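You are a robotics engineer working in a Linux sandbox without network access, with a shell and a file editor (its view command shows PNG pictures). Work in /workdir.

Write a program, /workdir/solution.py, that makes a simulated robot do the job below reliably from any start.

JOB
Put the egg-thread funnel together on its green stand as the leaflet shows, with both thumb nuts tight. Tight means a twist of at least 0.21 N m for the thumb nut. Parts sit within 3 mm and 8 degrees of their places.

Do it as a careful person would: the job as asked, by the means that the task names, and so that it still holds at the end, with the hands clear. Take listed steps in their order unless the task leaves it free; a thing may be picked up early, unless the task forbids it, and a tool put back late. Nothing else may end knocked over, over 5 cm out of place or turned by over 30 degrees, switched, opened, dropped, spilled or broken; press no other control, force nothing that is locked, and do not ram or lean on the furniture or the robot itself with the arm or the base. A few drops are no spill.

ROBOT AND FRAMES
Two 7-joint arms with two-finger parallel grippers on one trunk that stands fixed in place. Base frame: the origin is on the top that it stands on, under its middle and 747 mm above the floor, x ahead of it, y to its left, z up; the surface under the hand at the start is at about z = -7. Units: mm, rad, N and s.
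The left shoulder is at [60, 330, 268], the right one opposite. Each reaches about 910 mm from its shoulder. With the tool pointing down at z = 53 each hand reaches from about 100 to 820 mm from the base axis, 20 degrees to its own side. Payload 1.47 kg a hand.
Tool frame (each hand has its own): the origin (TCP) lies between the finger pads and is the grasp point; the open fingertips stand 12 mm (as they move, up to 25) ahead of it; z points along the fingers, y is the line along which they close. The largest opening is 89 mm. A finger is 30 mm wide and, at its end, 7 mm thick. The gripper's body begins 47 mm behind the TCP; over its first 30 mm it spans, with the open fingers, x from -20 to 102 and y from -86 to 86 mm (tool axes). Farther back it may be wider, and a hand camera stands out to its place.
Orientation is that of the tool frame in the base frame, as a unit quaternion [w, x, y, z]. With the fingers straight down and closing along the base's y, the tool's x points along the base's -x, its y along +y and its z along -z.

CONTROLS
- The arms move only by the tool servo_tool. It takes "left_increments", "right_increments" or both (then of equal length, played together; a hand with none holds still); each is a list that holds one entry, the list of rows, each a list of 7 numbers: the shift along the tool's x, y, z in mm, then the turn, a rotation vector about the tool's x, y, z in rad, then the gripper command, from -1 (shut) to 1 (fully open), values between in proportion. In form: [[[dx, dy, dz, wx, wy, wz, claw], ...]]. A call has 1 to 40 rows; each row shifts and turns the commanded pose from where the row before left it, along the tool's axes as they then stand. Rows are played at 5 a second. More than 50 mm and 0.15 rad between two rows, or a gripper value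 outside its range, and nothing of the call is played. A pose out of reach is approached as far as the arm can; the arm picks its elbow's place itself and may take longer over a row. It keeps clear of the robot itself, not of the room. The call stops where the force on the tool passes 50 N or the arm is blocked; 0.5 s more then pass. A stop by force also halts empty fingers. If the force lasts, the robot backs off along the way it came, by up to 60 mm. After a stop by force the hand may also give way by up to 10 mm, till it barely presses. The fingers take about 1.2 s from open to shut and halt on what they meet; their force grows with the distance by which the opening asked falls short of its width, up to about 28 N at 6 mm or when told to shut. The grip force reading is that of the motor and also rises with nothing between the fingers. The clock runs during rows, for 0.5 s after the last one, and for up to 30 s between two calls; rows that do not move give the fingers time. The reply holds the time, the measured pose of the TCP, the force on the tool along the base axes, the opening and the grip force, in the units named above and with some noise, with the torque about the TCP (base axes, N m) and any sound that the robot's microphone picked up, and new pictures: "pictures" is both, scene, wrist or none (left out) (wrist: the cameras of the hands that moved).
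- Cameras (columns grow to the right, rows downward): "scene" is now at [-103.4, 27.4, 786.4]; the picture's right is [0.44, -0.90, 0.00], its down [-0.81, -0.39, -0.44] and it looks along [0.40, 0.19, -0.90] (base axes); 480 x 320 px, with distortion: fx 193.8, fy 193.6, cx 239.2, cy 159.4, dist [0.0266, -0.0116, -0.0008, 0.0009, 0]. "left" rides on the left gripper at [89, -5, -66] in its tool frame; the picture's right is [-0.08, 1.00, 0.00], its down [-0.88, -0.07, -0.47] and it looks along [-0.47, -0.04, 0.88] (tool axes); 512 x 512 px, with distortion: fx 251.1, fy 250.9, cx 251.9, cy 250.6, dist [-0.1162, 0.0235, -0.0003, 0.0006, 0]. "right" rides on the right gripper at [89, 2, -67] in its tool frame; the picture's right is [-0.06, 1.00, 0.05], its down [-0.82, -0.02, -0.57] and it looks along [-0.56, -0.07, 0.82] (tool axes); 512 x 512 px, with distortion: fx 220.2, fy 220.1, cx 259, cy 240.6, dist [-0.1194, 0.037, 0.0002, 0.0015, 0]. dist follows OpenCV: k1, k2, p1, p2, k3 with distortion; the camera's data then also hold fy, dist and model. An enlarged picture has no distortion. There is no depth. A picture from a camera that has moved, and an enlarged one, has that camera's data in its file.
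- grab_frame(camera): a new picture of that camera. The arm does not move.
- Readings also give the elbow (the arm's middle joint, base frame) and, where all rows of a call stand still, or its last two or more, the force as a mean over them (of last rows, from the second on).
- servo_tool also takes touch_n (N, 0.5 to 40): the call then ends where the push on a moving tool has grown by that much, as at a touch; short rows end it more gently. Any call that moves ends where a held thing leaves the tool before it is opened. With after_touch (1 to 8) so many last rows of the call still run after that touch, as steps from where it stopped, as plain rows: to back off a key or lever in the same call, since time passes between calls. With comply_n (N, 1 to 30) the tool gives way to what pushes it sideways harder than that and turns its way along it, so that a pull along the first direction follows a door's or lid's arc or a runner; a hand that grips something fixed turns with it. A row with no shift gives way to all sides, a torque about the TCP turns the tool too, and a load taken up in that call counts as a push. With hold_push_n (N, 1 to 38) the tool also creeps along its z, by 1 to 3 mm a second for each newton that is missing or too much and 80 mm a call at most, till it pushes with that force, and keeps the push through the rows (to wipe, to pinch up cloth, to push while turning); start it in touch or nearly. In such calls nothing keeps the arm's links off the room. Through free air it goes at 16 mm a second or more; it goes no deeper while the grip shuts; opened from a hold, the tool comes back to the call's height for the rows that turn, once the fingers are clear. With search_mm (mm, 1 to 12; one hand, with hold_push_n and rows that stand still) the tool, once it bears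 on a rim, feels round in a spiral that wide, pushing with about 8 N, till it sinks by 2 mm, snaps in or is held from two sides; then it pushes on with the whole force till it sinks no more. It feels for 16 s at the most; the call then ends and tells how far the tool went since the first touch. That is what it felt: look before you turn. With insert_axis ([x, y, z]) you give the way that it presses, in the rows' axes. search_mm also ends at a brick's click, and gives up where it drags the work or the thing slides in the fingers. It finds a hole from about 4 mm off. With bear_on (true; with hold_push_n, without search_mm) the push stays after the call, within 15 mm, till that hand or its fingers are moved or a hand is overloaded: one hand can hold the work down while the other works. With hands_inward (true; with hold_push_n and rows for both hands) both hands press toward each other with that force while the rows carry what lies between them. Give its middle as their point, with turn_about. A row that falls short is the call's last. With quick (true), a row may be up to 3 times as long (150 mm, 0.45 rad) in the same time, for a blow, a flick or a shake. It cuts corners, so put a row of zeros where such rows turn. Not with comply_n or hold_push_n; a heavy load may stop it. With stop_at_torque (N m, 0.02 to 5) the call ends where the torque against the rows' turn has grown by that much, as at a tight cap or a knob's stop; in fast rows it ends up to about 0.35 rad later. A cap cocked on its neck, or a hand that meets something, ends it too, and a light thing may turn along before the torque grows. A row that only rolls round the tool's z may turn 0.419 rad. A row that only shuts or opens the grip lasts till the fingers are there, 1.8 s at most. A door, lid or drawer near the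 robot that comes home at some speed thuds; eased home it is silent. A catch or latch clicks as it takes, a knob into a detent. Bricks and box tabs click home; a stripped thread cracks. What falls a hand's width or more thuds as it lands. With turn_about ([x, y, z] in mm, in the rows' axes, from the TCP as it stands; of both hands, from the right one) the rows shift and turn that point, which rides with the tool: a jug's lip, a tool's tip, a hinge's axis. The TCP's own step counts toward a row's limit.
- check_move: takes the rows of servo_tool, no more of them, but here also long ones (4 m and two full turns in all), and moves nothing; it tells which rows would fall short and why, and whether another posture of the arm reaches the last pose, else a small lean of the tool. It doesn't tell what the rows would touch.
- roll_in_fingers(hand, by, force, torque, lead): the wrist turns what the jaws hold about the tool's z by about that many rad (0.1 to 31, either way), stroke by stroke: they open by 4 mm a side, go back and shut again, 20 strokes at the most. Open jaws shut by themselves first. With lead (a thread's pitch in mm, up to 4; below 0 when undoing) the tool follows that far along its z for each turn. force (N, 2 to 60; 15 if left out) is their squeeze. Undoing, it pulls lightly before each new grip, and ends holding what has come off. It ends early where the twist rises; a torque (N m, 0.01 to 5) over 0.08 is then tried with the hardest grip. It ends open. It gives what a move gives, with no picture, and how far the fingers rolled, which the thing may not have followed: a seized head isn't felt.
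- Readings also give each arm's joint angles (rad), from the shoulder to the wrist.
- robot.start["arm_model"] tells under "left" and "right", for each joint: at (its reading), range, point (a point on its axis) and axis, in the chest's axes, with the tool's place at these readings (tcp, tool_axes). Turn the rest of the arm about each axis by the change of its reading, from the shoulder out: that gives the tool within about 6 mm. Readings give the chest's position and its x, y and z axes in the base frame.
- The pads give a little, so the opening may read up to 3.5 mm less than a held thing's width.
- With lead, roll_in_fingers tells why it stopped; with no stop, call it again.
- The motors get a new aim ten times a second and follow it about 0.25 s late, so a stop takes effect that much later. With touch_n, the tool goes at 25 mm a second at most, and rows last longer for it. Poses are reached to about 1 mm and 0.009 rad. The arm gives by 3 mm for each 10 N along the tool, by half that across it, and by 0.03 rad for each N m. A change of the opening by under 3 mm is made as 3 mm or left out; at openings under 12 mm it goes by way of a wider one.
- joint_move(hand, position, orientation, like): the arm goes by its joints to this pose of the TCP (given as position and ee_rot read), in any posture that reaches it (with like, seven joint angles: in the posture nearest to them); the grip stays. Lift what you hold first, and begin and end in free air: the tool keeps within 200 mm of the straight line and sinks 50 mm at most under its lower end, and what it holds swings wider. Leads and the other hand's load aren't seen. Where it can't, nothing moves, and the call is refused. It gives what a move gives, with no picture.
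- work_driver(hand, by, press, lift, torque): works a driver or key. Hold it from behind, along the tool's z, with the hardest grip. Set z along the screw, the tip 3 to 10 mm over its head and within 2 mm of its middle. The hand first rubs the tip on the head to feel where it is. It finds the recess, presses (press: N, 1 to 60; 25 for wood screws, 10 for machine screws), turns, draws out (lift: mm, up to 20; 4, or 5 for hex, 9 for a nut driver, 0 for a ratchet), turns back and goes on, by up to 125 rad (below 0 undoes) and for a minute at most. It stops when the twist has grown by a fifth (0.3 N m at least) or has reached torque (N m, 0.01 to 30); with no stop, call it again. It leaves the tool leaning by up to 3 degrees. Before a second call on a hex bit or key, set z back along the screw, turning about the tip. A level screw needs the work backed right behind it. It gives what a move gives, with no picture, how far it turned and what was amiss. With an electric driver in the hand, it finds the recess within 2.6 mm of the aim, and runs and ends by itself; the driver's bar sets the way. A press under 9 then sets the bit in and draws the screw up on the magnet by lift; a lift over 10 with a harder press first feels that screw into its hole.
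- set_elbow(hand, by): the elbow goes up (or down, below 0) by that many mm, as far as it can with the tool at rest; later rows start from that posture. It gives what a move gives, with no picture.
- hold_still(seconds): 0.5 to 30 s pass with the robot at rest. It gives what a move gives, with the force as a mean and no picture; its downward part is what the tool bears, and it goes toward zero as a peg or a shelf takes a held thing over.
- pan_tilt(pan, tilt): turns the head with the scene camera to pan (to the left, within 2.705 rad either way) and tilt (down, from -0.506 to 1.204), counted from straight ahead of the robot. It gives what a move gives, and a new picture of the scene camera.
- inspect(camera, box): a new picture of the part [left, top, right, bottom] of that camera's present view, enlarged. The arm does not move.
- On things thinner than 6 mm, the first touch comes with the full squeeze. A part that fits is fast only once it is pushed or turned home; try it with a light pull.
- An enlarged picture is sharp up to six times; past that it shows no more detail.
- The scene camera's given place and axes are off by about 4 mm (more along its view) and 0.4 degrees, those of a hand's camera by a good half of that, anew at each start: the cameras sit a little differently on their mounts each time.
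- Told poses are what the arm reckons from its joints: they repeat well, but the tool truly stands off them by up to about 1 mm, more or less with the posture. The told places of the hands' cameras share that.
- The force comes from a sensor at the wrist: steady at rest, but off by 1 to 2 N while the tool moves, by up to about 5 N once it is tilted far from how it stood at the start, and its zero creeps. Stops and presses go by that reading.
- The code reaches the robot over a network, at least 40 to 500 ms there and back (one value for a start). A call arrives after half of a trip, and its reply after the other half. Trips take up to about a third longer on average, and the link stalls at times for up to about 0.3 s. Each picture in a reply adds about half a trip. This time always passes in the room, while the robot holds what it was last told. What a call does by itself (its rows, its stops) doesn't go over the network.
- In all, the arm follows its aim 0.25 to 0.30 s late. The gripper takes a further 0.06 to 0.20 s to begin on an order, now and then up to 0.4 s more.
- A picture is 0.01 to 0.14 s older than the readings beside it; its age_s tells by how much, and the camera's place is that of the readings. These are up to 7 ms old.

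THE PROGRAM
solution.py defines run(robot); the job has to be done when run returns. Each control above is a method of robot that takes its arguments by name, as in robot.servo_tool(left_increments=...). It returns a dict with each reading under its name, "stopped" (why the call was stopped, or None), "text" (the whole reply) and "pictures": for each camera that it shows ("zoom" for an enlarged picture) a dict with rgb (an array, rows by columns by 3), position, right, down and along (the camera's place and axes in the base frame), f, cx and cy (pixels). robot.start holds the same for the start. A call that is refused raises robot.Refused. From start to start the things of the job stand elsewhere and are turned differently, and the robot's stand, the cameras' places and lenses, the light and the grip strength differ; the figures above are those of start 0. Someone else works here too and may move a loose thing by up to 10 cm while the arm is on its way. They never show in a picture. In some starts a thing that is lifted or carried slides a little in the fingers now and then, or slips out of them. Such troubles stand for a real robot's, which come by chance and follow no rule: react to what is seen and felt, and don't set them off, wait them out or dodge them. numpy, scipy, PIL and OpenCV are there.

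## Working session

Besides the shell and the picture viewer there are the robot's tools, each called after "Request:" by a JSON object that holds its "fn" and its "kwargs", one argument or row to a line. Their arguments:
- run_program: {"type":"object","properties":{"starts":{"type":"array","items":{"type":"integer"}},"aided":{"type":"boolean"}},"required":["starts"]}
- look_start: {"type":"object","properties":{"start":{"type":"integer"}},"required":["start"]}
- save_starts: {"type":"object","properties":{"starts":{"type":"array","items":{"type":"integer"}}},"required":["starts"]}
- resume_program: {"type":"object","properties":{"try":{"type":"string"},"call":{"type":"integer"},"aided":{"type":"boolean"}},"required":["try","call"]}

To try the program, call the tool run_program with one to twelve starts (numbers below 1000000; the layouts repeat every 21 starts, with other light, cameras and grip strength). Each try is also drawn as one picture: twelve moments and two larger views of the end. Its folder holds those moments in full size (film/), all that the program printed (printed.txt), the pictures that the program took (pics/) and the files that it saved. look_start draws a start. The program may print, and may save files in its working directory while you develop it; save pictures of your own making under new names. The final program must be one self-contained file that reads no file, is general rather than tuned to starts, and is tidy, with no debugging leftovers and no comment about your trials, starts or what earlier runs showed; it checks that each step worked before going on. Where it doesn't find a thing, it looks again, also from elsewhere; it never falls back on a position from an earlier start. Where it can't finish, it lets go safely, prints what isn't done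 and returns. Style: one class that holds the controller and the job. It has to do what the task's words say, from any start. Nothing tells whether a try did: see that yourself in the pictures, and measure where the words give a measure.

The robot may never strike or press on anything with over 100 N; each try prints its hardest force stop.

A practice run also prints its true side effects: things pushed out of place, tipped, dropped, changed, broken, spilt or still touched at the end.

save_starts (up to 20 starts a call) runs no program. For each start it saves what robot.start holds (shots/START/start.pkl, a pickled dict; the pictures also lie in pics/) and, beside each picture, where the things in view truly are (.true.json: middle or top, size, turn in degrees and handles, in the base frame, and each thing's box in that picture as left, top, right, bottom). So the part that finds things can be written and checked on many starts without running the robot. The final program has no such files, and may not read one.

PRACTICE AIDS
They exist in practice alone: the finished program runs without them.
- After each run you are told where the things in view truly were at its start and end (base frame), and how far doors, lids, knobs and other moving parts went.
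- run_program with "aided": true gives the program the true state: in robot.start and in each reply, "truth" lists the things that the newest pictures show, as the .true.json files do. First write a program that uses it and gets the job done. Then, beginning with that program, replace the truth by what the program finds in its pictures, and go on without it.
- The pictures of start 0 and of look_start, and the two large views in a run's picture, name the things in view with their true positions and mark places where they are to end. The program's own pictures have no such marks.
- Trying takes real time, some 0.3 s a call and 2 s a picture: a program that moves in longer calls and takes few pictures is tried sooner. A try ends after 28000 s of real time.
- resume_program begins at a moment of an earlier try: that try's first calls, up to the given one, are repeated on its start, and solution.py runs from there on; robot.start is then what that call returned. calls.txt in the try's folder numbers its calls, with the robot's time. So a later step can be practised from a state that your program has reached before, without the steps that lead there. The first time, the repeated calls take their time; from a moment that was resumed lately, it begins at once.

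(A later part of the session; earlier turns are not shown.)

Request:
{"fn": "run_program", "kwargs": {
  "starts": [348,339,349,350,351,352,353,354,355],
  "aided": true
}}

```text
start 348: the program ran to its end; ended at 1198 s after 622 calls; force stops 0; side effects: none; picture: runs/059_start348/film.png
truly, at the start (base frame, mm): drip pan middle [270.0, -391.0, 8.0], turned 161.0 degrees; spout plate middle [139.0, 476.0, 17.0], turned 99.0 degrees; gasket middle [229.0, 482.0, 15.0], turned -84.0 degrees; copper funnel middle [385.0, 396.0, 25.0], turned -104.0 degrees; brass spout middle [68.0, -156.0, 0.0], turned -61.0 degrees; brass spout middle [347.0, 184.0, 0.0], turned -144.0 degrees; brass spout middle [343.0, 70.0, 0.0], turned 167.0 degrees; brass spout middle [129.0, 81.0, 0.0], turned 71.0 degrees; brass spout middle [91.0, -66.0, 0.0], turned -58.0 degrees; yolk sieve middle [362.0, -164.0, 13.0], turned -9.0 degrees; funnel lid middle [433.0, -18.0, 11.0], turned 40.0 degrees; thumb nut middle [556.0, -93.0, 5.0], turned -81.0 degrees; thumb nut middle [383.0, -308.0, 5.0], turned -32.0 degrees; leaflet middle [607.0, 222.0, 127.0], turned -87.0 degrees; funnel stand middle [227.0, 144.0, 54.0], turned -84.0 degrees; spout rack middle [220.0, -124.0, 21.0], turned -84.0 degrees
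truly, at the end (base frame, mm): drip pan middle [226.0, 144.0, 22.0], turned 96.0 degrees; spout plate middle [226.0, 143.0, 93.0], turned -84.0 degrees; gasket middle [226.0, 143.0, 99.0], turned -84.0 degrees; copper funnel middle [226.0, 143.0, 131.0], turned 96.0 degrees; yolk sieve middle [226.0, 144.0, 154.0], turned 96.0 degrees; funnel lid middle [227.0, 143.0, 181.0], turned -84.0 degrees; thumb nut middle [238.0, 38.0, 114.0], turned 32.0 degrees; thumb nut middle [215.0, 249.0, 114.0], turned 1.0 degrees; plate rest middle [185.0, 477.0, 4.0], turned -84.0 degrees
Trying again: the spout plate has slid in the fingers.
Trying again: no free way for the left arm.
Trying again: no free way for the left arm.
Trying again: no free way for the left arm.
The funnel is together.
calls 621 clock 1198.2

start 339: the program ran to its end; ended at 1629 s after 736 calls; force stops 1, the hardest at 50 N; side effects: none; picture: runs/059_start339/film.png
truly, at the start (base frame, mm): drip pan middle [406.0, 161.0, 8.0], turned 73.0 degrees; spout plate middle [271.0, 557.0, 17.0], turned 59.0 degrees; gasket middle [342.0, 500.0, 15.0], turned -124.0 degrees; copper funnel middle [485.0, 381.0, 25.0], turned -98.0 degrees; brass spout middle [386.0, -83.0, 1.0], turned 176.0 degrees; brass spout middle [329.0, -103.0, 1.0], turned -42.0 degrees; brass spout middle [335.0, -167.0, 1.0], turned 27.0 degrees; brass spout middle [65.0, -151.0, 1.0], turned -75.0 degrees; brass spout middle [451.0, 88.0, 1.0], turned 7.0 degrees; yolk sieve middle [280.0, -56.0, 13.0], turned 74.0 degrees; funnel lid middle [107.0, 96.0, 11.0], turned -104.0 degrees; thumb nut middle [95.0, -250.0, 5.0], turned -79.0 degrees; thumb nut middle [203.0, -257.0, 5.0], turned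 -49.0 degrees; funnel stand middle [282.0, 198.0, 54.0], turned -103.0 degrees; leaflet middle [624.0, 140.0, 128.0], turned -98.0 degrees; spout rack middle [186.0, -79.0, 13.0], turned -107.0 degrees
truly, at the end (base frame, mm): drip pan middle [281.0, 199.0, 22.0], turned 77.0 degrees; spout plate middle [281.0, 198.0, 94.0], turned -103.0 degrees; gasket middle [346.0, 169.0, 6.0], turned 77.0 degrees; copper funnel middle [485.0, 381.0, 25.0], turned -98.0 degrees; brass spout middle [286.0, 220.0, 89.0], turned -56.0 degrees; brass spout middle [282.0, 198.0, 89.0], turned -72.0 degrees; brass spout middle [276.0, 176.0, 89.0], turned 16.0 degrees; brass spout middle [292.0, 243.0, 89.0], turned 105.0 degrees; brass spout middle [271.0, 154.0, 89.0], turned -112.0 degrees; yolk sieve middle [280.0, -56.0, 13.0], turned 74.0 degrees; funnel lid middle [107.0, 96.0, 11.0], turned -104.0 degrees; thumb nut middle [95.0, -250.0, 5.0], turned -79.0 degrees; thumb nut middle [203.0, -257.0, 5.0], turned -49.0 degrees; leaflet middle [624.0, 140.0, 128.0], turned -98.0 degrees
g again: the left arm refuses its way.
Trying again: no free way for the left arm.
Trying again: the spout isn't in the fingers.
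Trying again: no grip for the spout.
Trying again: no grip for the spout.
Trying again: the spout was pushed out to make room for a grip.
Trying again: the spout was pushed out to make room for a grip.
Trying again: the spout was pushed out to make room for a grip.
Trying again: no grip for the spout.
Trying again: no grip for the spout.
Trying again: the spout was pushed out to make room for a grip.
Trying again: the left hand was stopped: stopped in row 4 (left hand): the force on the tool passed its limit at 50 N (the readings are from after the stop); the commanded pose is now the measured one.
Trying again: the spout was pushed out to make room for a grip.
Trying again: the spout has slid in the fingers.
Trying again: the gasket isn't in the fingers.
Trying again: the gasket has slid in the fingers.
Trying again: the left hand was stopped: stopped in row 1 (left hand): the held thing left the tool; the commanded pose is now the measured one.
Trying again: the gasket isn't in the fingers.
Trying again: the gasket was pushed out to make room for a grip.
Trying again: no grip for the gasket.
Trying again: no grip for the gasket.
Trying again: no grip for the gasket.
Trying again: no grip for the gasket.
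Trying again: no grip for the gasket.
Trying again: no grip for the gasket.
Trying again: no grip for the gasket.
Trying again: no grip for the gasket.
Trying again: no grip for the gasket.
Trying again: no grip for the gasket.
Trying again: no grip for the gasket.
Trying again: no grip for the gasket.
Trying again: no grip for the gasket.
Trying again: no grip for the gasket.
Trying again: no grip for the gasket.
Trying again: no grip for the gasket.
Trying again: no grip for the gasket.
Trying again: no grip for the gasket.
Trying again: no grip for the gasket.
Trying again: no grip for the gasket.
Trying again: no grip for the gasket.
Trying again: no grip for the gasket.
Trying again: no grip for the gasket.
Trying again: no grip for the gasket.
Trying again: no grip for the gasket.
Trying again: no grip for the gasket.
Trying again: no grip for the gasket.
Trying again: no grip for the gasket.
Trying again: no grip for the gasket.
Trying again: no grip for the gasket.
Trying again: no grip for the gasket.
Trying again: no grip for the gasket.
Not done: gasket, funnel, thumb nut, thumb nut, sieve, lid
calls 731 clock 1628.2

start 349: the program ran to its end; ended at 1520 s after 685 calls; force stops 0; side effects: none; picture: runs/059_start349/film.png
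truly, at the start (base frame, mm): drip pan middle [439.0, -17.0, 9.0], turned -34.0 degrees; spout plate middle [240.0, 491.0, 18.0], turned -105.0 degrees; gasket middle [330.0, 455.0, 16.0], turned 77.0 degrees; copper funnel middle [462.0, 442.0, 26.0], turned -102.0 degrees; brass spout middle [157.0, 106.0, 1.0], turned 61.0 degrees; brass spout middle [273.0, -237.0, 1.0], turned -162.0 degrees; brass spout middle [525.0, 84.0, 1.0], turned -15.0 degrees; brass spout middle [99.0, 129.0, 1.0], turned 58.0 degrees; brass spout middle [435.0, -114.0, 1.0], turned -15.0 degrees; yolk sieve middle [419.0, -263.0, 14.0], turned -61.0 degrees; funnel lid middle [307.0, -83.0, 12.0], turned -84.0 degrees; thumb nut middle [155.0, -291.0, 6.0], turned 106.0 degrees; thumb nut middle [68.0, -196.0, 6.0], turned -135.0 degrees; funnel stand middle [296.0, 173.0, 55.0], turned -97.0 degrees; spout rack middle [227.0, -85.0, 14.0], turned -97.0 degrees; leaflet middle [681.0, 191.0, 128.0], turned -100.0 degrees
truly, at the end (base frame, mm): drip pan middle [295.0, 173.0, 23.0], turned -97.0 degrees; spout plate middle [296.0, 173.0, 95.0], turned -97.0 degrees; gasket middle [296.0, 173.0, 101.0], turned -97.0 degrees; copper funnel middle [295.0, 174.0, 133.0], turned -97.0 degrees; yolk sieve middle [295.0, 174.0, 156.0], turned 83.0 degrees; funnel lid middle [296.0, 175.0, 183.0], turned -97.0 degrees; thumb nut middle [309.0, 279.0, 116.0], turned 88.0 degrees; thumb nut middle [282.0, 68.0, 116.0], turned 128.0 degrees
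Trying again: the right arm refuses its way.
Trying again: the right hand fell short.
Trying again: the left arm refuses its way.
Trying again: the left arm refuses its way.
Trying again: the left arm refuses its way.
Trying again: the left arm refuses its way.
Trying again: the right hand fell short.
Trying again: the right arm refuses its way.
Trying again: the right hand fell short.
The funnel is together.
calls 666 clock 1519.6

start 350: the program ran to its end; ended at 1313 s after 613 calls; force stops 0; side effects: none; picture: runs/059_start350/film.png
truly, at the start (base frame, mm): drip pan middle [306.0, 98.0, 10.0], turned -80.0 degrees; spout plate middle [-7.0, 643.0, 19.0], turned 79.0 degrees; gasket middle [98.0, 598.0, 17.0], turned 70.0 degrees; copper funnel middle [291.0, 597.0, 27.0], turned 111.0 degrees; brass spout middle [330.0, -113.0, 3.0], turned 135.0 degrees; brass spout middle [175.0, -44.0, 3.0], turned -179.0 degrees; brass spout middle [319.0, 328.0, 3.0], turned 67.0 degrees; brass spout middle [521.0, -12.0, 3.0], turned -121.0 degrees; brass spout middle [401.0, 17.0, 3.0], turned -80.0 degrees; yolk sieve middle [168.0, -187.0, 15.0], turned -40.0 degrees; funnel lid middle [419.0, 152.0, 13.0], turned -90.0 degrees; thumb nut middle [375.0, -39.0, 7.0], turned 81.0 degrees; thumb nut middle [87.0, 196.0, 7.0], turned 25.0 degrees; spout rack middle [222.0, 39.0, 15.0], turned -76.0 degrees; leaflet middle [550.0, 374.0, 130.0], turned -77.0 degrees; funnel stand middle [204.0, 309.0, 56.0], turned -72.0 degrees
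truly, at the end (base frame, mm): drip pan middle [203.0, 309.0, 24.0], turned 108.0 degrees; spout plate middle [204.0, 309.0, 96.0], turned 108.0 degrees; gasket middle [204.0, 309.0, 102.0], turned -72.0 degrees; copper funnel middle [204.0, 308.0, 134.0], turned 108.0 degrees; yolk sieve middle [204.0, 308.0, 157.0], turned -72.0 degrees; funnel lid middle [205.0, 308.0, 184.0], turned -73.0 degrees; thumb nut middle [171.0, 410.0, 117.0], turned 112.0 degrees; thumb nut middle [237.0, 208.0, 117.0], turned -152.0 degrees; plate rest middle [55.0, 615.0, 6.0], turned -107.0 degrees
The funnel is together.
calls 612 clock 1312.8

start 351: the program ran to its end; ended at 1108 s after 634 calls; force stops 0; side effects: none; picture: runs/059_start351/film.png
truly, at the start (base frame, mm): drip pan middle [380.0, -6.0, 3.0], turned -105.0 degrees; spout plate middle [215.0, 556.0, 12.0], turned 56.0 degrees; gasket middle [272.0, 484.0, 10.0], turned 60.0 degrees; copper funnel middle [525.0, 486.0, 20.0], turned 100.0 degrees; brass spout middle [42.0, -156.0, -4.0], turned -42.0 degrees; brass spout middle [110.0, -128.0, -4.0], turned -135.0 degrees; brass spout middle [151.0, 211.0, -4.0], turned 171.0 degrees; brass spout middle [485.0, -9.0, -4.0], turned -170.0 degrees; brass spout middle [151.0, -3.0, -4.0], turned 99.0 degrees; yolk sieve middle [486.0, -115.0, 8.0], turned -162.0 degrees; funnel lid middle [425.0, 175.0, 6.0], turned -131.0 degrees; thumb nut middle [315.0, -274.0, 0.0], turned -167.0 degrees; thumb nut middle [394.0, -230.0, 0.0], turned 100.0 degrees; funnel stand middle [288.0, 170.0, 50.0], turned -96.0 degrees; spout rack middle [249.0, -131.0, 8.0], turned -104.0 degrees; leaflet middle [655.0, 142.0, 123.0], turned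 -101.0 degrees
truly, at the end (base frame, mm): drip pan middle [287.0, 172.0, 17.0], turned -96.0 degrees; spout plate middle [288.0, 170.0, 89.0], turned 84.0 degrees; gasket middle [287.0, 170.0, 95.0], turned -96.0 degrees; copper funnel middle [288.0, 170.0, 127.0], turned 84.0 degrees; yolk sieve middle [288.0, 170.0, 150.0], turned -96.0 degrees; funnel lid middle [289.0, 170.0, 177.0], turned -96.0 degrees; thumb nut middle [276.0, 65.0, 110.0], turned -25.0 degrees; thumb nut middle [299.0, 276.0, 110.0], turned -29.0 degrees
Trying again: the spout plate stopped 24 mm above its seat.
Trying again: the thumb nut didn't take the thread.
The funnel is together.
calls 633 clock 1108.4

start 352: the program ran to its end; ended at 1544 s after 672 calls; force stops 0; side effects: none; picture: runs/059_start352/film.png
truly, at the start (base frame, mm): drip pan middle [447.0, -98.0, 10.0], turned 155.0 degrees; spout plate middle [280.0, 533.0, 19.0], turned 74.0 degrees; gasket middle [352.0, 494.0, 17.0], turned 67.0 degrees; copper funnel middle [494.0, 472.0, 27.0], turned 69.0 degrees; brass spout middle [77.0, -102.0, 3.0], turned -39.0 degrees; brass spout middle [267.0, -197.0, 3.0], turned -144.0 degrees; brass spout middle [258.0, -62.0, 3.0], turned -133.0 degrees; brass spout middle [108.0, 86.0, 3.0], turned 15.0 degrees; brass spout middle [288.0, -10.0, 3.0], turned -142.0 degrees; yolk sieve middle [416.0, 72.0, 15.0], turned 90.0 degrees; funnel lid middle [351.0, -279.0, 13.0], turned 55.0 degrees; thumb nut middle [83.0, -241.0, 7.0], turned 50.0 degrees; thumb nut middle [137.0, 177.0, 7.0], turned 64.0 degrees; leaflet middle [601.0, 152.0, 130.0], turned -107.0 degrees; plate rest middle [314.0, 505.0, 6.0], turned -112.0 degrees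; spout rack middle [175.0, -72.0, 23.0], turned -104.0 degrees
truly, at the end (base frame, mm): drip pan middle [273.0, 177.0, 24.0], turned -104.0 degrees; spout plate middle [273.0, 176.0, 96.0], turned 76.0 degrees; gasket middle [273.0, 176.0, 102.0], turned 76.0 degrees; copper funnel middle [273.0, 177.0, 134.0], turned -104.0 degrees; yolk sieve middle [273.0, 177.0, 157.0], turned 76.0 degrees; funnel lid middle [273.0, 177.0, 184.0], turned -104.0 degrees; thumb nut middle [248.0, 74.0, 117.0], turned 83.0 degrees; thumb nut middle [299.0, 280.0, 117.0], turned -51.0 degrees
Trying again: no free way for the left arm.
Trying again: the spout stopped 22 mm above its seat.
Trying again: the spout stopped 23 mm above its seat.
Trying again: no free way for the left arm.
Trying again: the lid isn't where it was.
Trying again: the lid has slid in the fingers.
The funnel is together.
calls 672 clock 1543.6

start 353: the program ran to its end; ended at 1409 s after 581 calls; force stops 0; side effects: none; picture: runs/059_start353/film.png
truly, at the start (base frame, mm): drip pan middle [364.0, -8.0, 7.0], turned -80.0 degrees; spout plate middle [77.0, 551.0, 16.0], turned 73.0 degrees; copper funnel middle [319.0, 536.0, 24.0], turned -115.0 degrees; brass spout middle [219.0, -177.0, 0.0], turned -91.0 degrees; brass spout middle [411.0, -124.0, 0.0], turned 100.0 degrees; brass spout middle [139.0, -4.0, 0.0], turned -33.0 degrees; brass spout middle [94.0, 249.0, 0.0], turned 128.0 degrees; brass spout middle [101.0, 163.0, 0.0], turned 151.0 degrees; yolk sieve middle [461.0, 133.0, 12.0], turned -50.0 degrees; funnel lid middle [421.0, 314.0, 10.0], turned -94.0 degrees; thumb nut middle [115.0, 92.0, 4.0], turned 73.0 degrees; thumb nut middle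 [522.0, -83.0, 4.0], turned 150.0 degrees; leaflet middle [625.0, 284.0, 127.0], turned -82.0 degrees; spout rack middle [256.0, -18.0, 12.0], turned -81.0 degrees; funnel stand middle [280.0, 258.0, 53.0], turned -92.0 degrees
truly, at the end (base frame, mm): drip pan middle [280.0, 258.0, 21.0], turned -92.0 degrees; spout plate middle [281.0, 257.0, 93.0], turned -92.0 degrees; gasket middle [149.0, 521.0, 14.0], turned 69.0 degrees; copper funnel middle [319.0, 536.0, 24.0], turned -115.0 degrees; brass spout middle [281.0, 234.0, 88.0], turned -62.0 degrees; brass spout middle [280.0, 211.0, 88.0], turned -134.0 degrees; brass spout middle [282.0, 257.0, 88.0], turned -135.0 degrees; brass spout middle [106.0, 248.0, 0.0], turned -180.0 degrees; brass spout middle [282.0, 281.0, 88.0], turned -59.0 degrees; yolk sieve middle [461.0, 133.0, 12.0], turned -50.0 degrees; funnel lid middle [421.0, 314.0, 10.0], turned -94.0 degrees; thumb nut middle [115.0, 92.0, 4.0], turned 73.0 degrees; thumb nut middle [522.0, -83.0, 4.0], turned 150.0 degrees; plate rest middle [111.0, 533.0, 3.0], turned -111.0 degrees
Trying again: the left hand fell short.
Trying again: the spout isn't in the fingers.
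Trying again: the right hand fell short.
Trying again: the right hand fell short.
Trying again: the left hand fell short.
Trying again: the right hand fell short.
Trying again: the left hand fell short.
Trying again: the left hand fell short.
Trying again: the left hand fell short.
Trying again: the left hand fell short.
Trying again: the right hand fell short.
Trying again: the left hand fell short.
Trying again: the left hand fell short.
Trying again: the left hand fell short.
Trying again: the left hand fell short.
Trying again: the left hand fell short.
Trying again: the left hand fell short.
Trying again: the right hand fell short.
Trying again: the left hand fell short.
Trying again: the left hand fell short.
Trying again: the left hand fell short.
Trying again: the right hand fell short.
Trying again: the left hand fell short.
Not done: spout, gasket, funnel, thumb nut, thumb nut, sieve, lid
calls 580 clock 1409.3

start 354: the program ran to its end; ended at 1231 s after 692 calls; force stops 0; side effects: none; picture: runs/059_start354/film.png
truly, at the start (base frame, mm): drip pan middle [459.0, -238.0, 12.0], turned 75.0 degrees; spout plate middle [194.0, 472.0, 21.0], turned 78.0 degrees; gasket middle [302.0, 454.0, 19.0], turned 70.0 degrees; copper funnel middle [475.0, 356.0, 29.0], turned -108.0 degrees; brass spout middle [119.0, 95.0, 4.0], turned 72.0 degrees; brass spout middle [495.0, -48.0, 4.0], turned 92.0 degrees; brass spout middle [354.0, -254.0, 4.0], turned 59.0 degrees; brass spout middle [521.0, -104.0, 4.0], turned 51.0 degrees; yolk sieve middle [366.0, -106.0, 17.0], turned -174.0 degrees; funnel lid middle [433.0, 106.0, 15.0], turned -76.0 degrees; thumb nut middle [202.0, -270.0, 9.0], turned 55.0 degrees; thumb nut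 middle [161.0, -173.0, 9.0], turned -80.0 degrees; spout rack middle [225.0, -122.0, 17.0], turned -80.0 degrees; funnel stand middle [297.0, 155.0, 58.0], turned -96.0 degrees; leaflet middle [666.0, 187.0, 131.0], turned -100.0 degrees
truly, at the end (base frame, mm): drip pan middle [297.0, 155.0, 26.0], turned 83.0 degrees; spout plate middle [298.0, 155.0, 98.0], turned 84.0 degrees; gasket middle [297.0, 155.0, 104.0], turned -96.0 degrees; copper funnel middle [297.0, 156.0, 136.0], turned -96.0 degrees; brass spout middle [298.0, 156.0, 92.0], turned -120.0 degrees; brass spout middle [300.0, 179.0, 92.0], turned -122.0 degrees; brass spout middle [303.0, 201.0, 92.0], turned 34.0 degrees; brass spout middle [293.0, 109.0, 92.0], turned -134.0 degrees; brass spout middle [295.0, 133.0, 92.0], turned -137.0 degrees; yolk sieve middle [297.0, 157.0, 159.0], turned -96.0 degrees; funnel lid middle [298.0, 156.0, 186.0], turned -96.0 degrees; thumb nut middle [308.0, 261.0, 119.0], turned 8.0 degrees; thumb nut middle [286.0, 50.0, 119.0], turned -74.0 degrees
Trying again: the drip pan has slid in the fingers.
Trying again: the right arm was stopped: stopped (right hand): the held thing left the tool; the commanded pose is now the measured one.
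Trying again: the drip pan isn't in the fingers.
Trying again: the left hand was stopped: stopped in row 5 (left hand): the held thing left the tool; the commanded pose is now the measured one.
Trying again: the drip pan isn't in the fingers.
The funnel is together.
calls 691 clock 1230.8

start 355: the program ran to its end; ended at 1273 s after 663 calls; force stops 0; side effects: none; picture: runs/059_start355/film.png
truly, at the start (base frame, mm): drip pan middle [421.0, 47.0, 6.0], turned 88.0 degrees; spout plate middle [143.0, 510.0, 15.0], turned 119.0 degrees; gasket middle [216.0, 550.0, 13.0], turned -61.0 degrees; copper funnel middle [488.0, 510.0, 23.0], turned 0.0 degrees; brass spout middle [95.0, 33.0, -2.0], turned -54.0 degrees; brass spout middle [238.0, -201.0, -2.0], turned 4.0 degrees; brass spout middle [177.0, -4.0, -2.0], turned 22.0 degrees; brass spout middle [77.0, -186.0, -2.0], turned -164.0 degrees; brass spout middle [151.0, -152.0, -2.0], turned -6.0 degrees; yolk sieve middle [313.0, -59.0, 11.0], turned -88.0 degrees; funnel lid middle [404.0, 267.0, 9.0], turned -85.0 degrees; thumb nut middle [488.0, 15.0, 3.0], turned -92.0 degrees; thumb nut middle [136.0, 85.0, 3.0], turned 66.0 degrees; leaflet middle [634.0, 127.0, 125.0], turned -92.0 degrees; funnel stand middle [268.0, 207.0, 52.0], turned -90.0 degrees; spout rack middle [233.0, -58.0, 11.0], turned -90.0 degrees
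truly, at the end (base frame, mm): drip pan middle [268.0, 207.0, 20.0], turned -90.0 degrees; spout plate middle [268.0, 207.0, 92.0], turned -90.0 degrees; gasket middle [268.0, 206.0, 98.0], turned -90.0 degrees; copper funnel middle [268.0, 207.0, 130.0], turned -90.0 degrees; brass spout middle [268.0, 161.0, 86.0], turned -49.0 degrees; yolk sieve middle [269.0, 207.0, 153.0], turned -90.0 degrees; funnel lid middle [269.0, 207.0, 180.0], turned -91.0 degrees; thumb nut middle [268.0, 313.0, 113.0], turned 114.0 degrees; thumb nut middle [268.0, 101.0, 113.0], turned 98.0 degrees; plate rest middle [184.0, 524.0, 2.0], turned -55.0 degrees
Trying again: the lid isn't where it was.
The funnel is together.
calls 663 clock 1273.0
```

```bash
cd /workdir; grep -n "spout" runs/059_start353/log.txt | grep -c pick; awk '/pick spout \[ *(9[0-9]|10[0-9])\.[0-9]* +2[45]/{f=1} f' runs/059_start353/log.txt | grep -v "do_step" | cut -c1-230 | head -90
```

```text
6
261 pick spout [ 95.1 248.   -0.2] left p60 c16.9 w60 t 500
265   fit sight spout sup 0.68 moved [-0.  0.  0.] [ 0.  -0.  -0.2] err [ 1.1 -1.  -0.2] tilt 79.4/79
267   fit sight spout sup 0.69 moved [-0.2 -0.4  0. ] [ 0.  -0.   0.2] err [ 0.9 -1.4 -0.2] tilt 79.4/79
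271   ERROR the spout isn't in the fingers
272 find_again spout t 532
286   fit find_again spout sup 0.41 moved [2.2 1.4 0.5] [ 1.8 -0.   0.6] err [2.2 1.4 3. ] tilt 77.4/79
286   adopt [('0.99', [108.0, 249.0, 3.0], False)] []
290   fit find_again spout sup 0.23 moved [-19.    6.3  -0.8] [ 5.9 -3.6 81.9] err [-3.5 26.5  0.9] tilt 85.4/79
290   adopt [('-0.45', [103.0, 275.0, 1.0], False)] []
295   fit find_again spout sup 0.19 moved [-1.5 -1.  -1.7] [-2.   2.1  5.5] err [-108.7 -197.    69.5] tilt 123.1/79
295   adopt [('-0.89', [-3.0, 51.0, 70.0], False)] []
345   fit find_again spout sup 0.48 moved [ 0.2 -1.9  1.2] [-1.2 -0.  -1. ] err [ 0.1 -0.9  0.8] tilt 78.7/79
345   adopt [('1.14', [106.0, 247.0, 1.0], True)] ['err [ 0.1 -0.9  0.8] tilt 78.7/79']
345 push spout [106.1 247.2  -0.1] right [-0.4  0.6 -0.7] w0 by [-23.5 -65.9   0. ] t 696
353   fit sight spout sup 0.65 moved [ 2.3  0.1 -0.1] [-0.  -0.   1.3] err [ 2.4 -0.7 -0.2] tilt 79.4/79
355   SHORT right hand out of reach, approached as far as the arm can: row 1 (row 1: the arm would meet the robot's body; short by 3.0 mm and 0.0 rad)
355   ERROR the right hand fell short
356 push spout [108.4 247.3  -0.2] right [ 0.1  0.3 -1. ] w70 by [-23.  -66.1   0. ] t 736
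362   fit sight spout sup 0.73 moved [-1.7  1.4 -0. ] [ 0.   0.  -0.2] err [ 0.7  0.7 -0.2] tilt 79.4/79
363   SHORT right hand out of reach, approached as far as the arm can: row 3 (row 3: the arm would meet the robot's body; short by 7.0 mm and 0.0 rad)
363   ERROR the right hand fell short
364 push spout [106.7 248.7  -0.2] left [ 0.1  0.8 -0.6] w0 by [-33.9 -61.3   0. ] t 764
377   fit sight spout sup 0.55 moved [ 0.3 -0.9 -0.1] [-0.  0.  0.] err [ 1.  -0.3 -0.3] tilt 79.4/79
379   SHORT left hand out of reach, approached as far as the arm can: row 1 (row 1: the arm would meet the robot's body; short by 3.0 mm and 0.0 rad)
379   ERROR the left hand fell short
380 push spout [107.  247.7  -0.3] right [-0.5 -0.  -0.9] w70 by [-43.2 -55.1   0. ] t 810
392   fit sight spout sup 0.71 moved [ 1.   2.9 -0. ] [ 0.   0.  -0.1] err [ 2.   2.6 -0.3] tilt 79.4/79
394   SHORT right hand out of reach, approached as far as the arm can: row 4 (row 4: the arm would meet the robot's body; short by 4.0 mm and 0.0 rad)
394   ERROR the right hand fell short
395 push spout [108.  250.6  -0.3] left [-0.3  0.8 -0.6] w0 by [-31.3 -62.6   0. ] t 854
407   fit sight spout sup 0.60 moved [-0.8 -2.8 -0. ] [-0.  -0.   0.1] err [ 1.2 -0.1 -0.3] tilt 79.4/79
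409   SHORT left hand out of reach, approached as far as the arm can: row 3 (row 3: the arm would meet the robot's body; short by 4.0 mm and 0.0 rad)
409   ERROR the left hand fell short
410 push spout [107.2 247.9  -0.3] left [-0.3  0.9 -0.4] w70 by [-35.7 -60.2   0. ] t 896
415   fit sight spout sup 0.64 moved [ 0.1  0.4 -0.1] [ 0.   0.  -0.7] err [ 1.3  0.2 -0.4] tilt 79.4/79
417   SHORT left hand out of reach, approached as far as the arm can: row 4 (row 4: the arm would meet the robot's body; short by 4.0 mm and 0.0 rad)
417   ERROR the left hand fell short
418 push spout [107.3 248.2  -0.4] left [-0.3  0.6 -0.8] w0 by [-36. -60.   0.] t 926
425   fit sight spout sup 0.63 moved [-0.5 -0.5 -0. ] [-0.  -0.   0.5] err [ 0.8 -0.2 -0.4] tilt 79.4/79
427   SHORT left hand out of reach, approached as far as the arm can: row 1 (row 1: the arm would meet the robot's body; short by 4.0 mm and 0.0 rad)
427   ERROR the left hand fell short
428 push spout [106.8 247.8  -0.4] left [-0.5  0.7 -0.5] w70 by [-39.  -58.1   0. ] t 958
435   fit sight spout sup 0.65 moved [ 0.5  0.7 -0. ] [ 0.   0.  -0.1] err [ 1.3  0.5 -0.5] tilt 79.4/79
437   SHORT left hand out of reach, approached as far as the arm can: row 3 (row 3: the arm would meet the robot's body; short by 4.0 mm and 0.0 rad)
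437   ERROR the left hand fell short
438 push spout [107.3 248.5  -0.5] right [-0.2  0.7 -0.6] w0 by [-31.2 -62.6   0. ] t 991
448   fit sight spout sup 0.58 moved [ 0.7 -1.5 -0.1] [ 0.   0.  -0.1] err [ 2.  -1.  -0.5] tilt 79.4/79
450   SHORT right hand out of reach, approached as far as the arm can: row 3 (row 3: the arm would meet the robot's body; short by 4.0 mm and 0.0 rad)
450   ERROR the right hand fell short
451 push spout [108.  247.   -0.5] left [-0.5  0.7 -0.5] w70 by [-23.7 -65.9   0. ] t 1027
463   fit sight spout sup 0.63 moved [-1.1  1.  -0.1] [0.  0.  0.2] err [ 0.9  0.  -0.6] tilt 79.4/79
465   SHORT left hand out of reach, approached as far as the arm can: row 3 (row 3: the arm would meet the robot's body; short by 4.0 mm and 0.0 rad)
465   ERROR the left hand fell short
466 push spout [106.9 248.   -0.6] left [ 0.2  0.7 -0.7] w0 by [-20.4 -67.    0. ] t 1066
469   fit sight spout sup 0.54 moved [-0.3 -0.4 -0. ] [ 0. -0. -1.] err [ 0.6 -0.4 -0.6] tilt 79.4/79
470   SHORT left hand out of reach, approached as far as the arm can: row 3 (row 3: the arm would meet the robot's body; short by 5.0 mm and 0.0 rad)
470   ERROR the left hand fell short
471 push spout [106.6 247.6  -0.6] left [ 0.   0.8 -0.6] w70 by [-30.2 -63.1   0. ] t 1087
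475   fit sight spout sup 0.64 moved [ 0.   0.3 -0. ] [-0. -0.  1.] err [ 0.6 -0.2 -0.6] tilt 79.4/79
477   SHORT left hand out of reach, approached as far as the arm can: row 1 (row 1: the arm would meet the robot's body; short by 3.0 mm and 0.0 rad)
477   ERROR the left hand fell short
478 push spout [106.6 247.8  -0.6] left [-0.2  0.6 -0.8] w0 by [-34.9 -60.7   0. ] t 1109
482   fit sight spout sup 0.70 moved [ 0.3 -0.   0.1] [0.  0.  0.1] err [ 0.9 -0.2 -0.5] tilt 79.4/79
484   SHORT left hand out of reach, approached as far as the arm can: row 2 (row 2: the arm would meet the robot's body; short by 4.0 mm and 0.0 rad)
484   ERROR the left hand fell short
485 push spout [106.9 247.8  -0.5] left [-0.3  0.9 -0.3] w70 by [-28.9 -63.8   0. ] t 1132
490   fit sight spout sup 0.66 moved [-0.   0.4 -0. ] [ 0.   0.  -0.3] err [ 0.9  0.3 -0.5] tilt 79.4/79
492   SHORT left hand out of reach, approached as far as the arm can: row 4 (row 4: the arm would meet the robot's body; short by 4.0 mm and 0.0 rad)
492   ERROR the left hand fell short
493 push spout [106.9 248.3  -0.5] left [-0.1  0.5 -0.8] w0 by [-32.2 -62.2   0. ] t 1160
496   fit sight spout sup 0.62 moved [-0.6  0.7 -0. ] [ 0.  0. -0.] err [ 0.3  1.  -0.6] tilt 79.4/79
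498   SHORT left hand out of reach, approached as far as the arm can: row 6 (row 6: the arm would meet the robot's body; short by 3.0 mm and 0.0 rad)
498   ERROR the left hand fell short
499 push spout [106.3 249.   -0.6] right [ 0.3  0.7 -0.6] w70 by [-29.1 -63.7   0. ] t 1183
511   fit sight spout sup 0.72 moved [ 1.4 -1.8 -0. ] [-0.  -0.   0.2] err [ 1.8 -0.7 -0.6] tilt 79.4/79
512   SHORT right hand out of reach, approached as far as the arm can: row 3 (row 3: the arm would meet the robot's body; short by 7.0 mm and 0.0 rad)
512   ERROR the right hand fell short
513 push spout [107.8 247.3  -0.6] left [-0.1  0.9 -0.5] w0 by [-23.6 -65.9   0. ] t 1221
526   fit sight spout sup 0.63 moved [-1.1  0.7 -0.1] [0.  0.  0.8] err [ 0.7 -0.1 -0.7] tilt 79.4/79
528   SHORT left hand out of reach, approached as far as the arm can: row 2 (row 2: the arm would meet the robot's body; short by 4.0 mm and 0.0 rad)
528   ERROR the left hand fell short
529 push spout [106.7 247.9  -0.7] left [-0.   0.9 -0.5] w70 by [-30.1 -63.2   0. ] t 1261
537   fit sight spout sup 0.64 moved [ 0.3 -0.  -0.1] [ 0.   0.  -0.8] err [ 0.9 -0.1 -0.7] tilt 79.4/79
539   SHORT left hand out of reach, approached as far as the arm can: row 2 (row 2: the arm would meet the robot's body; short by 4.0 mm and 0.0 rad)
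539   ERROR the left hand fell short
540 push spout [106.9 247.9  -0.7] left [-0.1  0.6 -0.8] w0 by [-35.6 -60.3   0. ] t 1292
546   fit sight spout sup 0.65 moved [-0.4 -0.2  0. ] [-0.  -0.   0.1] err [ 0.5 -0.3 -0.7] tilt 79.4/79
547   SHORT left hand out of reach, approached as far as the arm can: row 3 (row 3: the arm would meet the robot's body; short by 6.0 mm and 0.0 rad)
547   ERROR the left hand fell short
548 push spout [106.5 247.7  -0.7] right [ 0.   0.2 -1. ] w70 by [-20.8 -66.8   0. ] t 1321
```

```bash
cd /workdir && grep -v "do_step\|fit sight \|REFUSED" runs/059_start339/log.txt | cut -c1-200 | sed -n 14,150p
```

```text
180   fit sight_host stand sup 0.74 moved [ 0.  -0.1  0. ] [-0.  0. -0.] err [-0.3 -0.7  0.9] tilt 0.0/0
181   fit sight_load drip pan sup 0.88 moved [ 0.2 -0.  -0.3] [-0.1 -0.  -0. ] err [ 0.7 -1.   1.5] tilt 0.1/0
183   lower left 2.1 True [0.0, 0.1, -1.0] [-0.02, 0.0, 0.0]
183 let_go w 54.0 f 27.2 z 47.0 t 375
186   fit sight_host stand sup 0.56 moved [-0.1  0.3 -0.1] [-0.  0.  0.] err [-0.4 -0.5  0.8] tilt 0.0/0
187   fit check_seat drip pan sup 0.85 moved [-0.6  0.5 -0.3] [ 0.2 -0.1  0. ] err [0.  0.  1.5] tilt 0.2/0
187 pick spout plate [271.1 556.5  17. ] left p-0 c1.7 w72 t 380
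199   fit sight_load spout plate sup 0.73 moved [0.3 0.3 0.6] [-0.2 -0.1 -0. ] err [1.2 1.  1.3] tilt 0.1/0
199 seat spout plate p0 ^0 t 400
207   fit sight_host stand sup 0.63 moved [ 0.1 -0.5 -0. ] [ 0. -0. -0.] err [-0.3 -0.9  0.8] tilt 0.0/0
208   fit sight_load spout plate sup 0.71 moved [ 0.3 -0.1 -0.3] [ 0. -0.  0.] err [-0.3 -0.4  0.7] tilt 0.1/0
210   lower left 1.8 False [0.2, 0.1, -2.4] [-0.04, 0.05, -0.01]
210 let_go w 55.6 f 27.7 z 109.3 t 417
213   fit sight_host stand sup 0.64 moved [-0.3  0.2  0.1] [-0.  -0.   0.1] err [-0.6 -0.8  0.8] tilt 0.0/0
214   fit check_seat spout plate sup 0.76 moved [ 0.2 -0.3  0.4] [-0.1  0.1 -0. ] err [-0.3 -1.   1.3] tilt 0.1/0
214 pick spout [450.9  87.    0.7] left p56 c4.1 w32 t 422
226 seat spout p-23 ^9 t 446
234   fit sight_host spout plate sup 0.78 moved [ 1.2 -0.8 -0. ] [-0.   0.  -0.2] err [ 0.6 -1.6  0.8] tilt 0.0/0
235   fit sight_load spout sup 0.88 moved [-0.1  0.2 -0.9] [2.2 2.2 0.3] err [ 0.1 -1.3  0.5] tilt 3.2/4
237   lower left -0.1 True [-0.1, 0.6, -0.4] [0.01, -0.02, -0.02]
237 let_go w 15.2 f 27.4 z 135.3 t 463
240   fit sight_host spout plate sup 0.76 moved [ 0.  -0.1 -0. ] [-0.  0.  0.] err [ 0.6 -1.6  0.8] tilt 0.0/0
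241   fit check_seat spout sup 0.69 moved [-1.1  1.2 -1.3] [-1.1 -1.1 -0. ] err [-0.2 -0.2 -0.9] tilt 1.5/0
241 pick spout [ 334.9 -167.7    0.7] right p64 c4.9 w32 t 467
253 seat spout p-15 ^6 t 492
263   fit sight_host spout plate sup 0.55 moved [-1.7  2.   0.3] [0.  0.  0.1] err [-1.   0.4  1.1] tilt 0.0/0
264   fit sight_load spout sup 0.83 moved [ 0.7 -0.5 -1. ] [0.1 0.6 0.3] err [ 1.  -0.9  0.7] tilt 0.5/1
266   lower left 0.6 True [0.7, 0.2, -1.6] [-0.12, 0.03, -0.03]
266 let_go w 15.2 f 28.2 z 134.7 t 513
269   fit sight_host spout plate sup 0.57 moved [-0.3  0.5  0. ] [ 0.   0.  -0.1] err [-0.4  0.8  1.1] tilt 0.0/0
270   fit check_seat spout sup 0.63 moved [ 1.4 -1.  -1.7] [1.6 1.3 0. ] err [ 0.7 -0.6 -1.1] tilt 2.1/0
270 pick spout [ 328.8 -104.5    0.7] left p2 c9.0 w24 t 518
287 seat spout p-77 ^18 t 556
295   fit sight_host spout plate sup 0.65 moved [ 1.9 -1.  -1.2] [-0.  0.  0.] err [ 1.5 -0.1 -0.1] tilt 0.0/0
296   fit sight_load spout sup 0.80 moved [ 0.5 -0.2 -0.6] [-0.7  1.3  0. ] err [ 1.  -0.4 -0.1] tilt 1.5/2
298   lower left 0.2 True [-0.2, -0.2, -0.2] [-0.02, 0.03, -0.01]
298 let_go w 15.2 f 28.0 z 125.9 t 572
301   fit sight_host spout plate sup 0.75 moved [-0.2  0.1  0.1] [-0.   0.  -0.1] err [ 1.3 -0.   0. ] tilt 0.0/0
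302   fit check_seat spout sup 0.75 moved [0.8 0.1 0.3] [-0.2  0.2 -0. ] err [ 1.1  0.1 -0.2] tilt 0.2/0
302 pick spout [386.6 -84.9   0.7] left p56 c5.3 w32 t 576
312 seat spout p-23 ^10 t 596
321   fit sight_host spout plate sup 0.76 moved [ 0.  -0.5  0.6] [-0.   0.  -0.1] err [ 1.3 -0.5  0.7] tilt 0.0/0
322   fit sight_load spout sup 0.89 moved [ 0.7  0.2 -0.3] [0.7 0.3 0.5] err [ 0.4 -0.5  1.1] tilt 0.8/1
324   lower left -0.2 True [-0.5, 0.1, -0.1] [-0.02, -0.06, 0.01]
324 let_go w 15.2 f 27.9 z 134.8 t 614
327   fit sight_host spout plate sup 0.78 moved [-0.  -0.1  0.2] [-0.  0.  0.] err [ 1.3 -0.5  0.8] tilt 0.0/0
328   fit check_seat spout sup 0.82 moved [-2.1 -0.3 -1.4] [ 0.2 -1.6 -0. ] err [-0.4 -0.5 -1.1] tilt 1.6/0
328 pick spout [  64.2 -152.3    0.7] left p64 c4.5 w32 t 619
330   ERROR the left arm took another posture
330 pick spout [  64.2 -152.3    0.7] left p48 c6.7 w32 t 635
339   ERROR the left arm refuses its way
339 pick spout [  64.2 -152.3    0.7] left p10 c8.1 w32 t 655
341   ERROR no free way for the left arm
341 pick spout [  64.2 -152.3    0.7] left p-2 c10.1 w32 t 660
354   ERROR the spout isn't in the fingers
354 find_again spout t 700
371   fit find_again spout sup 0.41 moved [-1.9  1.1  0.8] [ 5.3 -2.5  2.8] err [-0.6  1.8  1.9] tilt 85.2/79
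371   adopt [('0.97', [142.0, -93.0, 3.0], False)] []
375   fit find_again spout sup 0.25 moved [-10.2   0.9   2.8] [-17.2   2.8 -32. ] err [-12.9 -25.4   2.6] tilt 96.6/79
375   adopt [('-0.66', [130.0, -120.0, 4.0], False)] []
375   fit find_again spout sup 0.00 moved [0. 0. 0.] [-0.  0.  0.] err [ 10.  -69.2  12.9] tilt 126.1/79
375   adopt [('0.00', [153.0, -164.0, 14.0], False)] []
382   fit find_again spout sup 0.22 moved [ 0.5 -1.5  0.1] [-0.   0.4  2.5] err [ 73.6 100.5  -0.1] tilt 79.7/79
382   adopt [('-0.13', [217.0, 5.0, 1.0], False)] []
384   fit find_again spout sup 0.45 moved [ 0.7 -2.2 -0. ] [-0.4  0.2 -0.1] err [46.6 93.1 12.4] tilt 126.5/79
384   adopt [('0.06', [190.0, -2.0, 13.0], False)] []
429   fit find_again spout sup 0.43 moved [ -3.2   1.5 -11.1] [-42.2  26.6  12.5] err [ 0.5 -0.5  1.2] tilt 76.3/79
429   adopt [('1.02', [144.0, -96.0, 2.0], True)] ['err [ 0.5 -0.5  1.2] tilt 76.3/79']
429   ERROR no grip for the spout
429   ERROR no grip for the spout
429 push spout [143.4 -95.7   0.7] left [-0.1  0.  -1. ] w0 by [-34.6  52.7   0. ] t 868
443   ERROR the spout was pushed out to make room for a grip
444 find_again spout t 933
460   fit find_again spout sup 0.47 moved [ 0.3 -0.6 -3.2] [ 1.2 -0.7 -3.2] err [ 0.7  0.1 -2.1] tilt 82.6/79
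460   adopt [('1.13', [146.0, -93.0, -1.0], True)] ['err [ 0.7  0.1 -2.1] tilt 82.6/79']
460 push spout [145.8 -92.7   0.7] left [-0.2 -0.2 -1. ] w0 by [-54.5 -43.9   0. ] t 974
473   ERROR the spout was pushed out to make room for a grip
474 find_again spout t 1023
493   fit find_again spout sup 0.47 moved [ 0.   1.4 -3. ] [ 2.5 -1.2 -0.1] err [-0.1 -0.4 -2.7] tilt 82.1/79
493   adopt [('1.12', [143.0, -95.0, -2.0], True)] ['err [-0.1 -0.4 -2.7] tilt 82.1/79']
493 push spout [142.9 -95.2   0.7] left [-0.1 -0.3 -0.9] w0 by [-56. -42.   0.] t 1070
507   ERROR the spout was pushed out to make room for a grip
508 find_again spout t 1119
528   fit find_again spout sup 0.44 moved [-8.  20.4 -0.5] [ -0.1   0.7 120.9] err [ 1.1  0.2 -0.4] tilt 78.7/79
528   adopt [('1.04', [140.0, -101.0, 1.0], True)] ['err [ 1.1  0.2 -0.4] tilt 78.7/79']
528   ERROR no grip for the spout
528   ERROR no grip for the spout
528 push spout [ 140.1 -100.9    0.7] left [-0.1  0.1 -1. ] w0 by [-54.3 -44.2   0. ] t 1170
540   ERROR the spout was pushed out to make room for a grip
541 find_again spout t 1226
556   fit find_again spout sup 0.61 moved [-1.   2.7 -1.2] [0.1 0.1 1.1] err [-0.6  0.8 -2.1] tilt 79.4/79
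556   adopt [('1.46', [135.0, -104.0, -1.0], True)] ['err [-0.6  0.8 -2.1] tilt 79.4/79']
556 push spout [ 135.4 -104.2    0.7] left [-0.1 -0.3 -0.9] w0 by [-57.  -40.7   0. ] t 1263
568   STOP servo_tool stopped in row 4 (left hand): the force on the tool passed its limit at 50 N (the readings are from after the stop); the commanded pose is now the measured one
568   ERROR the left hand was stopped: stopped in row 4 (left hand): the force on the tool passed its limit at 50 N (the readings are from after the stop); the commanded pose is now the measured one
569 push spout [ 135.5 -106.1    0.7] right [ 0.5  0.  -0.9] w70 by [-70.   -0.3   0. ] t 1304
581   ERROR the spout was pushed out to make room for a grip
582 find_again spout t 1344
603   fit find_again spout sup 0.46 moved [-1.1  2.4 -2.5] [-0.4 -0.1  0.2] err [-0.7  1.  -1.8] tilt 78.9/79
603   adopt [('1.09', [102.0, -112.0, -1.0], True)] ['err [-0.7  1.  -1.8] tilt 78.9/79']
603 pick spout [ 102.3 -112.     0.7] left p-2 c7.1 w32 t 1395
617 seat spout p77 ^10 t 1425
627   fit sight_host spout plate sup 0.63 moved [0.2 0.7 0.2] [-0.  0.  0.] err [1.5 0.1 1. ] tilt 0.0/0
628   fit sight_load spout sup 0.75 moved [-1.3 -0.8 -3.2] [-1.7  2.9  0. ] err [-0.6 -0.6 -2. ] tilt 3.5/5
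628   ERROR the spout has slid in the fingers
628 seat spout p74 ^8 t 1439
636   fit sight_host spout plate sup 0.68 moved [-0.2 -0.   0. ] [ 0.  -0.   0.1] err [1.3 0.1 1. ] tilt 0.0/0
637   fit sight_load spout sup 0.73 moved [-0.1  0.1 -0.4] [-0. -0. -0.] err [ 0.1 -0.3 -2.9] tilt 0.1/1
639   lower left 0.0 True [-0.5, 0.0, -0.7] [-0.06, 0.07, 0.08]
639 let_go w 15.2 f 28.4 z 127.3 t 1453
642   fit sight_host spout plate sup 0.69 moved [0.2 0.2 0. ] [-0.  0. -0.] err [1.4 0.4 1.1] tilt 0.0/0
643   fit check_seat spout sup 0.74 moved [-1.3 -0.3 -3.8] [ 0.6 -0.8 -0. ] err [-0.1 -0.2 -3.3] tilt 1.0/0
643 pick gasket [343.1 499.1  14.4] left p0 c2.9 w72 t 1458
653   hold w 45.6 f 0.0
654   ERROR the gasket isn't in the fingers
655 find_again gasket t 1481
663   fit find_again gasket sup 0.89 moved [ 1.  -0.4  0.4] [ 0.1 -1.1  0.2] err [ 1.9 -0.6 -0.4] tilt 0.8/0
663   adopt [('1.70', [344.0, 499.0, 15.0], True)] ['err [ 1.9 -0.6 -0.4] tilt 0.8/0']
663 pick gasket [343.9 499.4  15.2] left p-0 c3.6 w72 t 1495
674   hold w 44.8 f 6.2
675   hold w 44.4 f 6.6
675   hold w 44.4 f 6.6
676   fit sight_load gasket sup 0.80 moved [-0.7 -0.   0.5] [ 0.   0.  -0.2] err [0.1 0.2 1.1] tilt 0.1/0
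676   hold w 44.4 f 6.6
676 seat gasket p-0 ^9 t 1517
684   fit sight_host stand sup 0.40 moved [ 0.2 -0.1  0. ] [ 0. -0. -0.] err [-0.3 -0.9  0.9] tilt 0.0/0
684   hold w 44.4 f 5.8
685   fit sight_load gasket sup 0.81 moved [ 1.   0.8 -5.2] [ 0.2 -0.1 -0.1] err [-0.1 -0.1  1.3] tilt 0.3/0
685   ERROR the gasket has slid in the fingers
685   hold w 44.4 f 5.8
685 seat gasket p0 ^4 t 1528
690   STOP servo_tool stopped in row 1 (left hand): the held thing left the tool; the commanded pose is now the measured one
690   ERROR the left hand was stopped: stopped in row 1 (left hand): the held thing left the tool; the commanded pose is now the measured one
690   hold w 44.8 f 0.0
691   ERROR the gasket isn't in the fingers
691 find_again gasket t 1538
704   fit find_again gasket sup 0.84 moved [-0.4 -0.1 -0.3] [1.3 4.2 0. ] err [-0.1 -0.6 -0.6] tilt 25.3/157
```

```bash
cd /workdir && grep -v "do_step" runs/059_start339/log.txt | awk '$1>=704' | cut -c1-200 | uniq | head -20; ls runs/059_start339/pics/*.png | sort -t/ -k4 -n | tail -12; ls runs/059_start353/pics/*.png | sort -t/ -k4 -n | tail -6; python - <<'E'
from PIL import Image
import glob,os
def last(r,k): return sorted(glob.glob(f'/workdir/runs/{r}/pics/*.png'),key=lambda f:int(os.path.basename(f).split('_')[0]))[-k:]
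fs=last('059_start339',8)+last('059_start353',4)
W=Image.new('RGB',(1600,1200))
for i,f in enumerate(fs): W.paste(Image.open(f).resize((400,400)),(i%4*400,i//4*400))
W.save('/tmp/m.png')
E
```

```text
704   fit find_again gasket sup 0.84 moved [-0.4 -0.1 -0.3] [1.3 4.2 0. ] err [-0.1 -0.6 -0.6] tilt 25.3/157
704   adopt [('1.62', [343.0, 186.0, 7.0], True)] ['err [-0.1 -0.6 -0.6] tilt 25.3/157']
704 push gasket [342.9 186.4   7.4] left [-0.2  0.5 -0.8] w0 by [ 36.9 -59.5   0. ] t 1563
708   fit sight gasket sup 0.73 moved [0.4 0.2 0.7] [-1.4 -3.2  0.1] err [ 0.3 -0.5  0.1] tilt 21.9/157
712   ERROR the gasket was pushed out to make room for a grip
713 find_again gasket t 1594
731   fit find_again gasket sup 0.87 moved [ 0.8 -0.4  3.2] [1.3 6.  0.1] err [-0.8 -1.3  0.8] tilt 19.8/161
731   adopt [('1.67', [345.0, 168.0, 7.0], True)] ['err [-0.8 -1.3  0.8] tilt 19.8/161']
731   ERROR no grip for the gasket
731 leave right t 1628
731 leave left t 1628
runs/059_start339/pics/757_left.png
runs/059_start339/pics/759_left.png
runs/059_start339/pics/761_left.png
runs/059_start339/pics/764_left.png
runs/059_start339/pics/766_zoom.png
runs/059_start339/pics/768_zoom.png
runs/059_start339/pics/773_left.png
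runs/059_start339/pics/780_left.png
runs/059_start339/pics/785_left.png
runs/059_start339/pics/787_left.png
runs/059_start339/pics/794_zoom.png
runs/059_start339/pics/796_zoom.png
runs/059_start353/pics/567_zoom.png
runs/059_start353/pics/582_zoom.png
runs/059_start353/pics/594_zoom.png
runs/059_start353/pics/603_zoom.png
runs/059_start353/pics/616_zoom.png
runs/059_start353/pics/631_zoom.png
```

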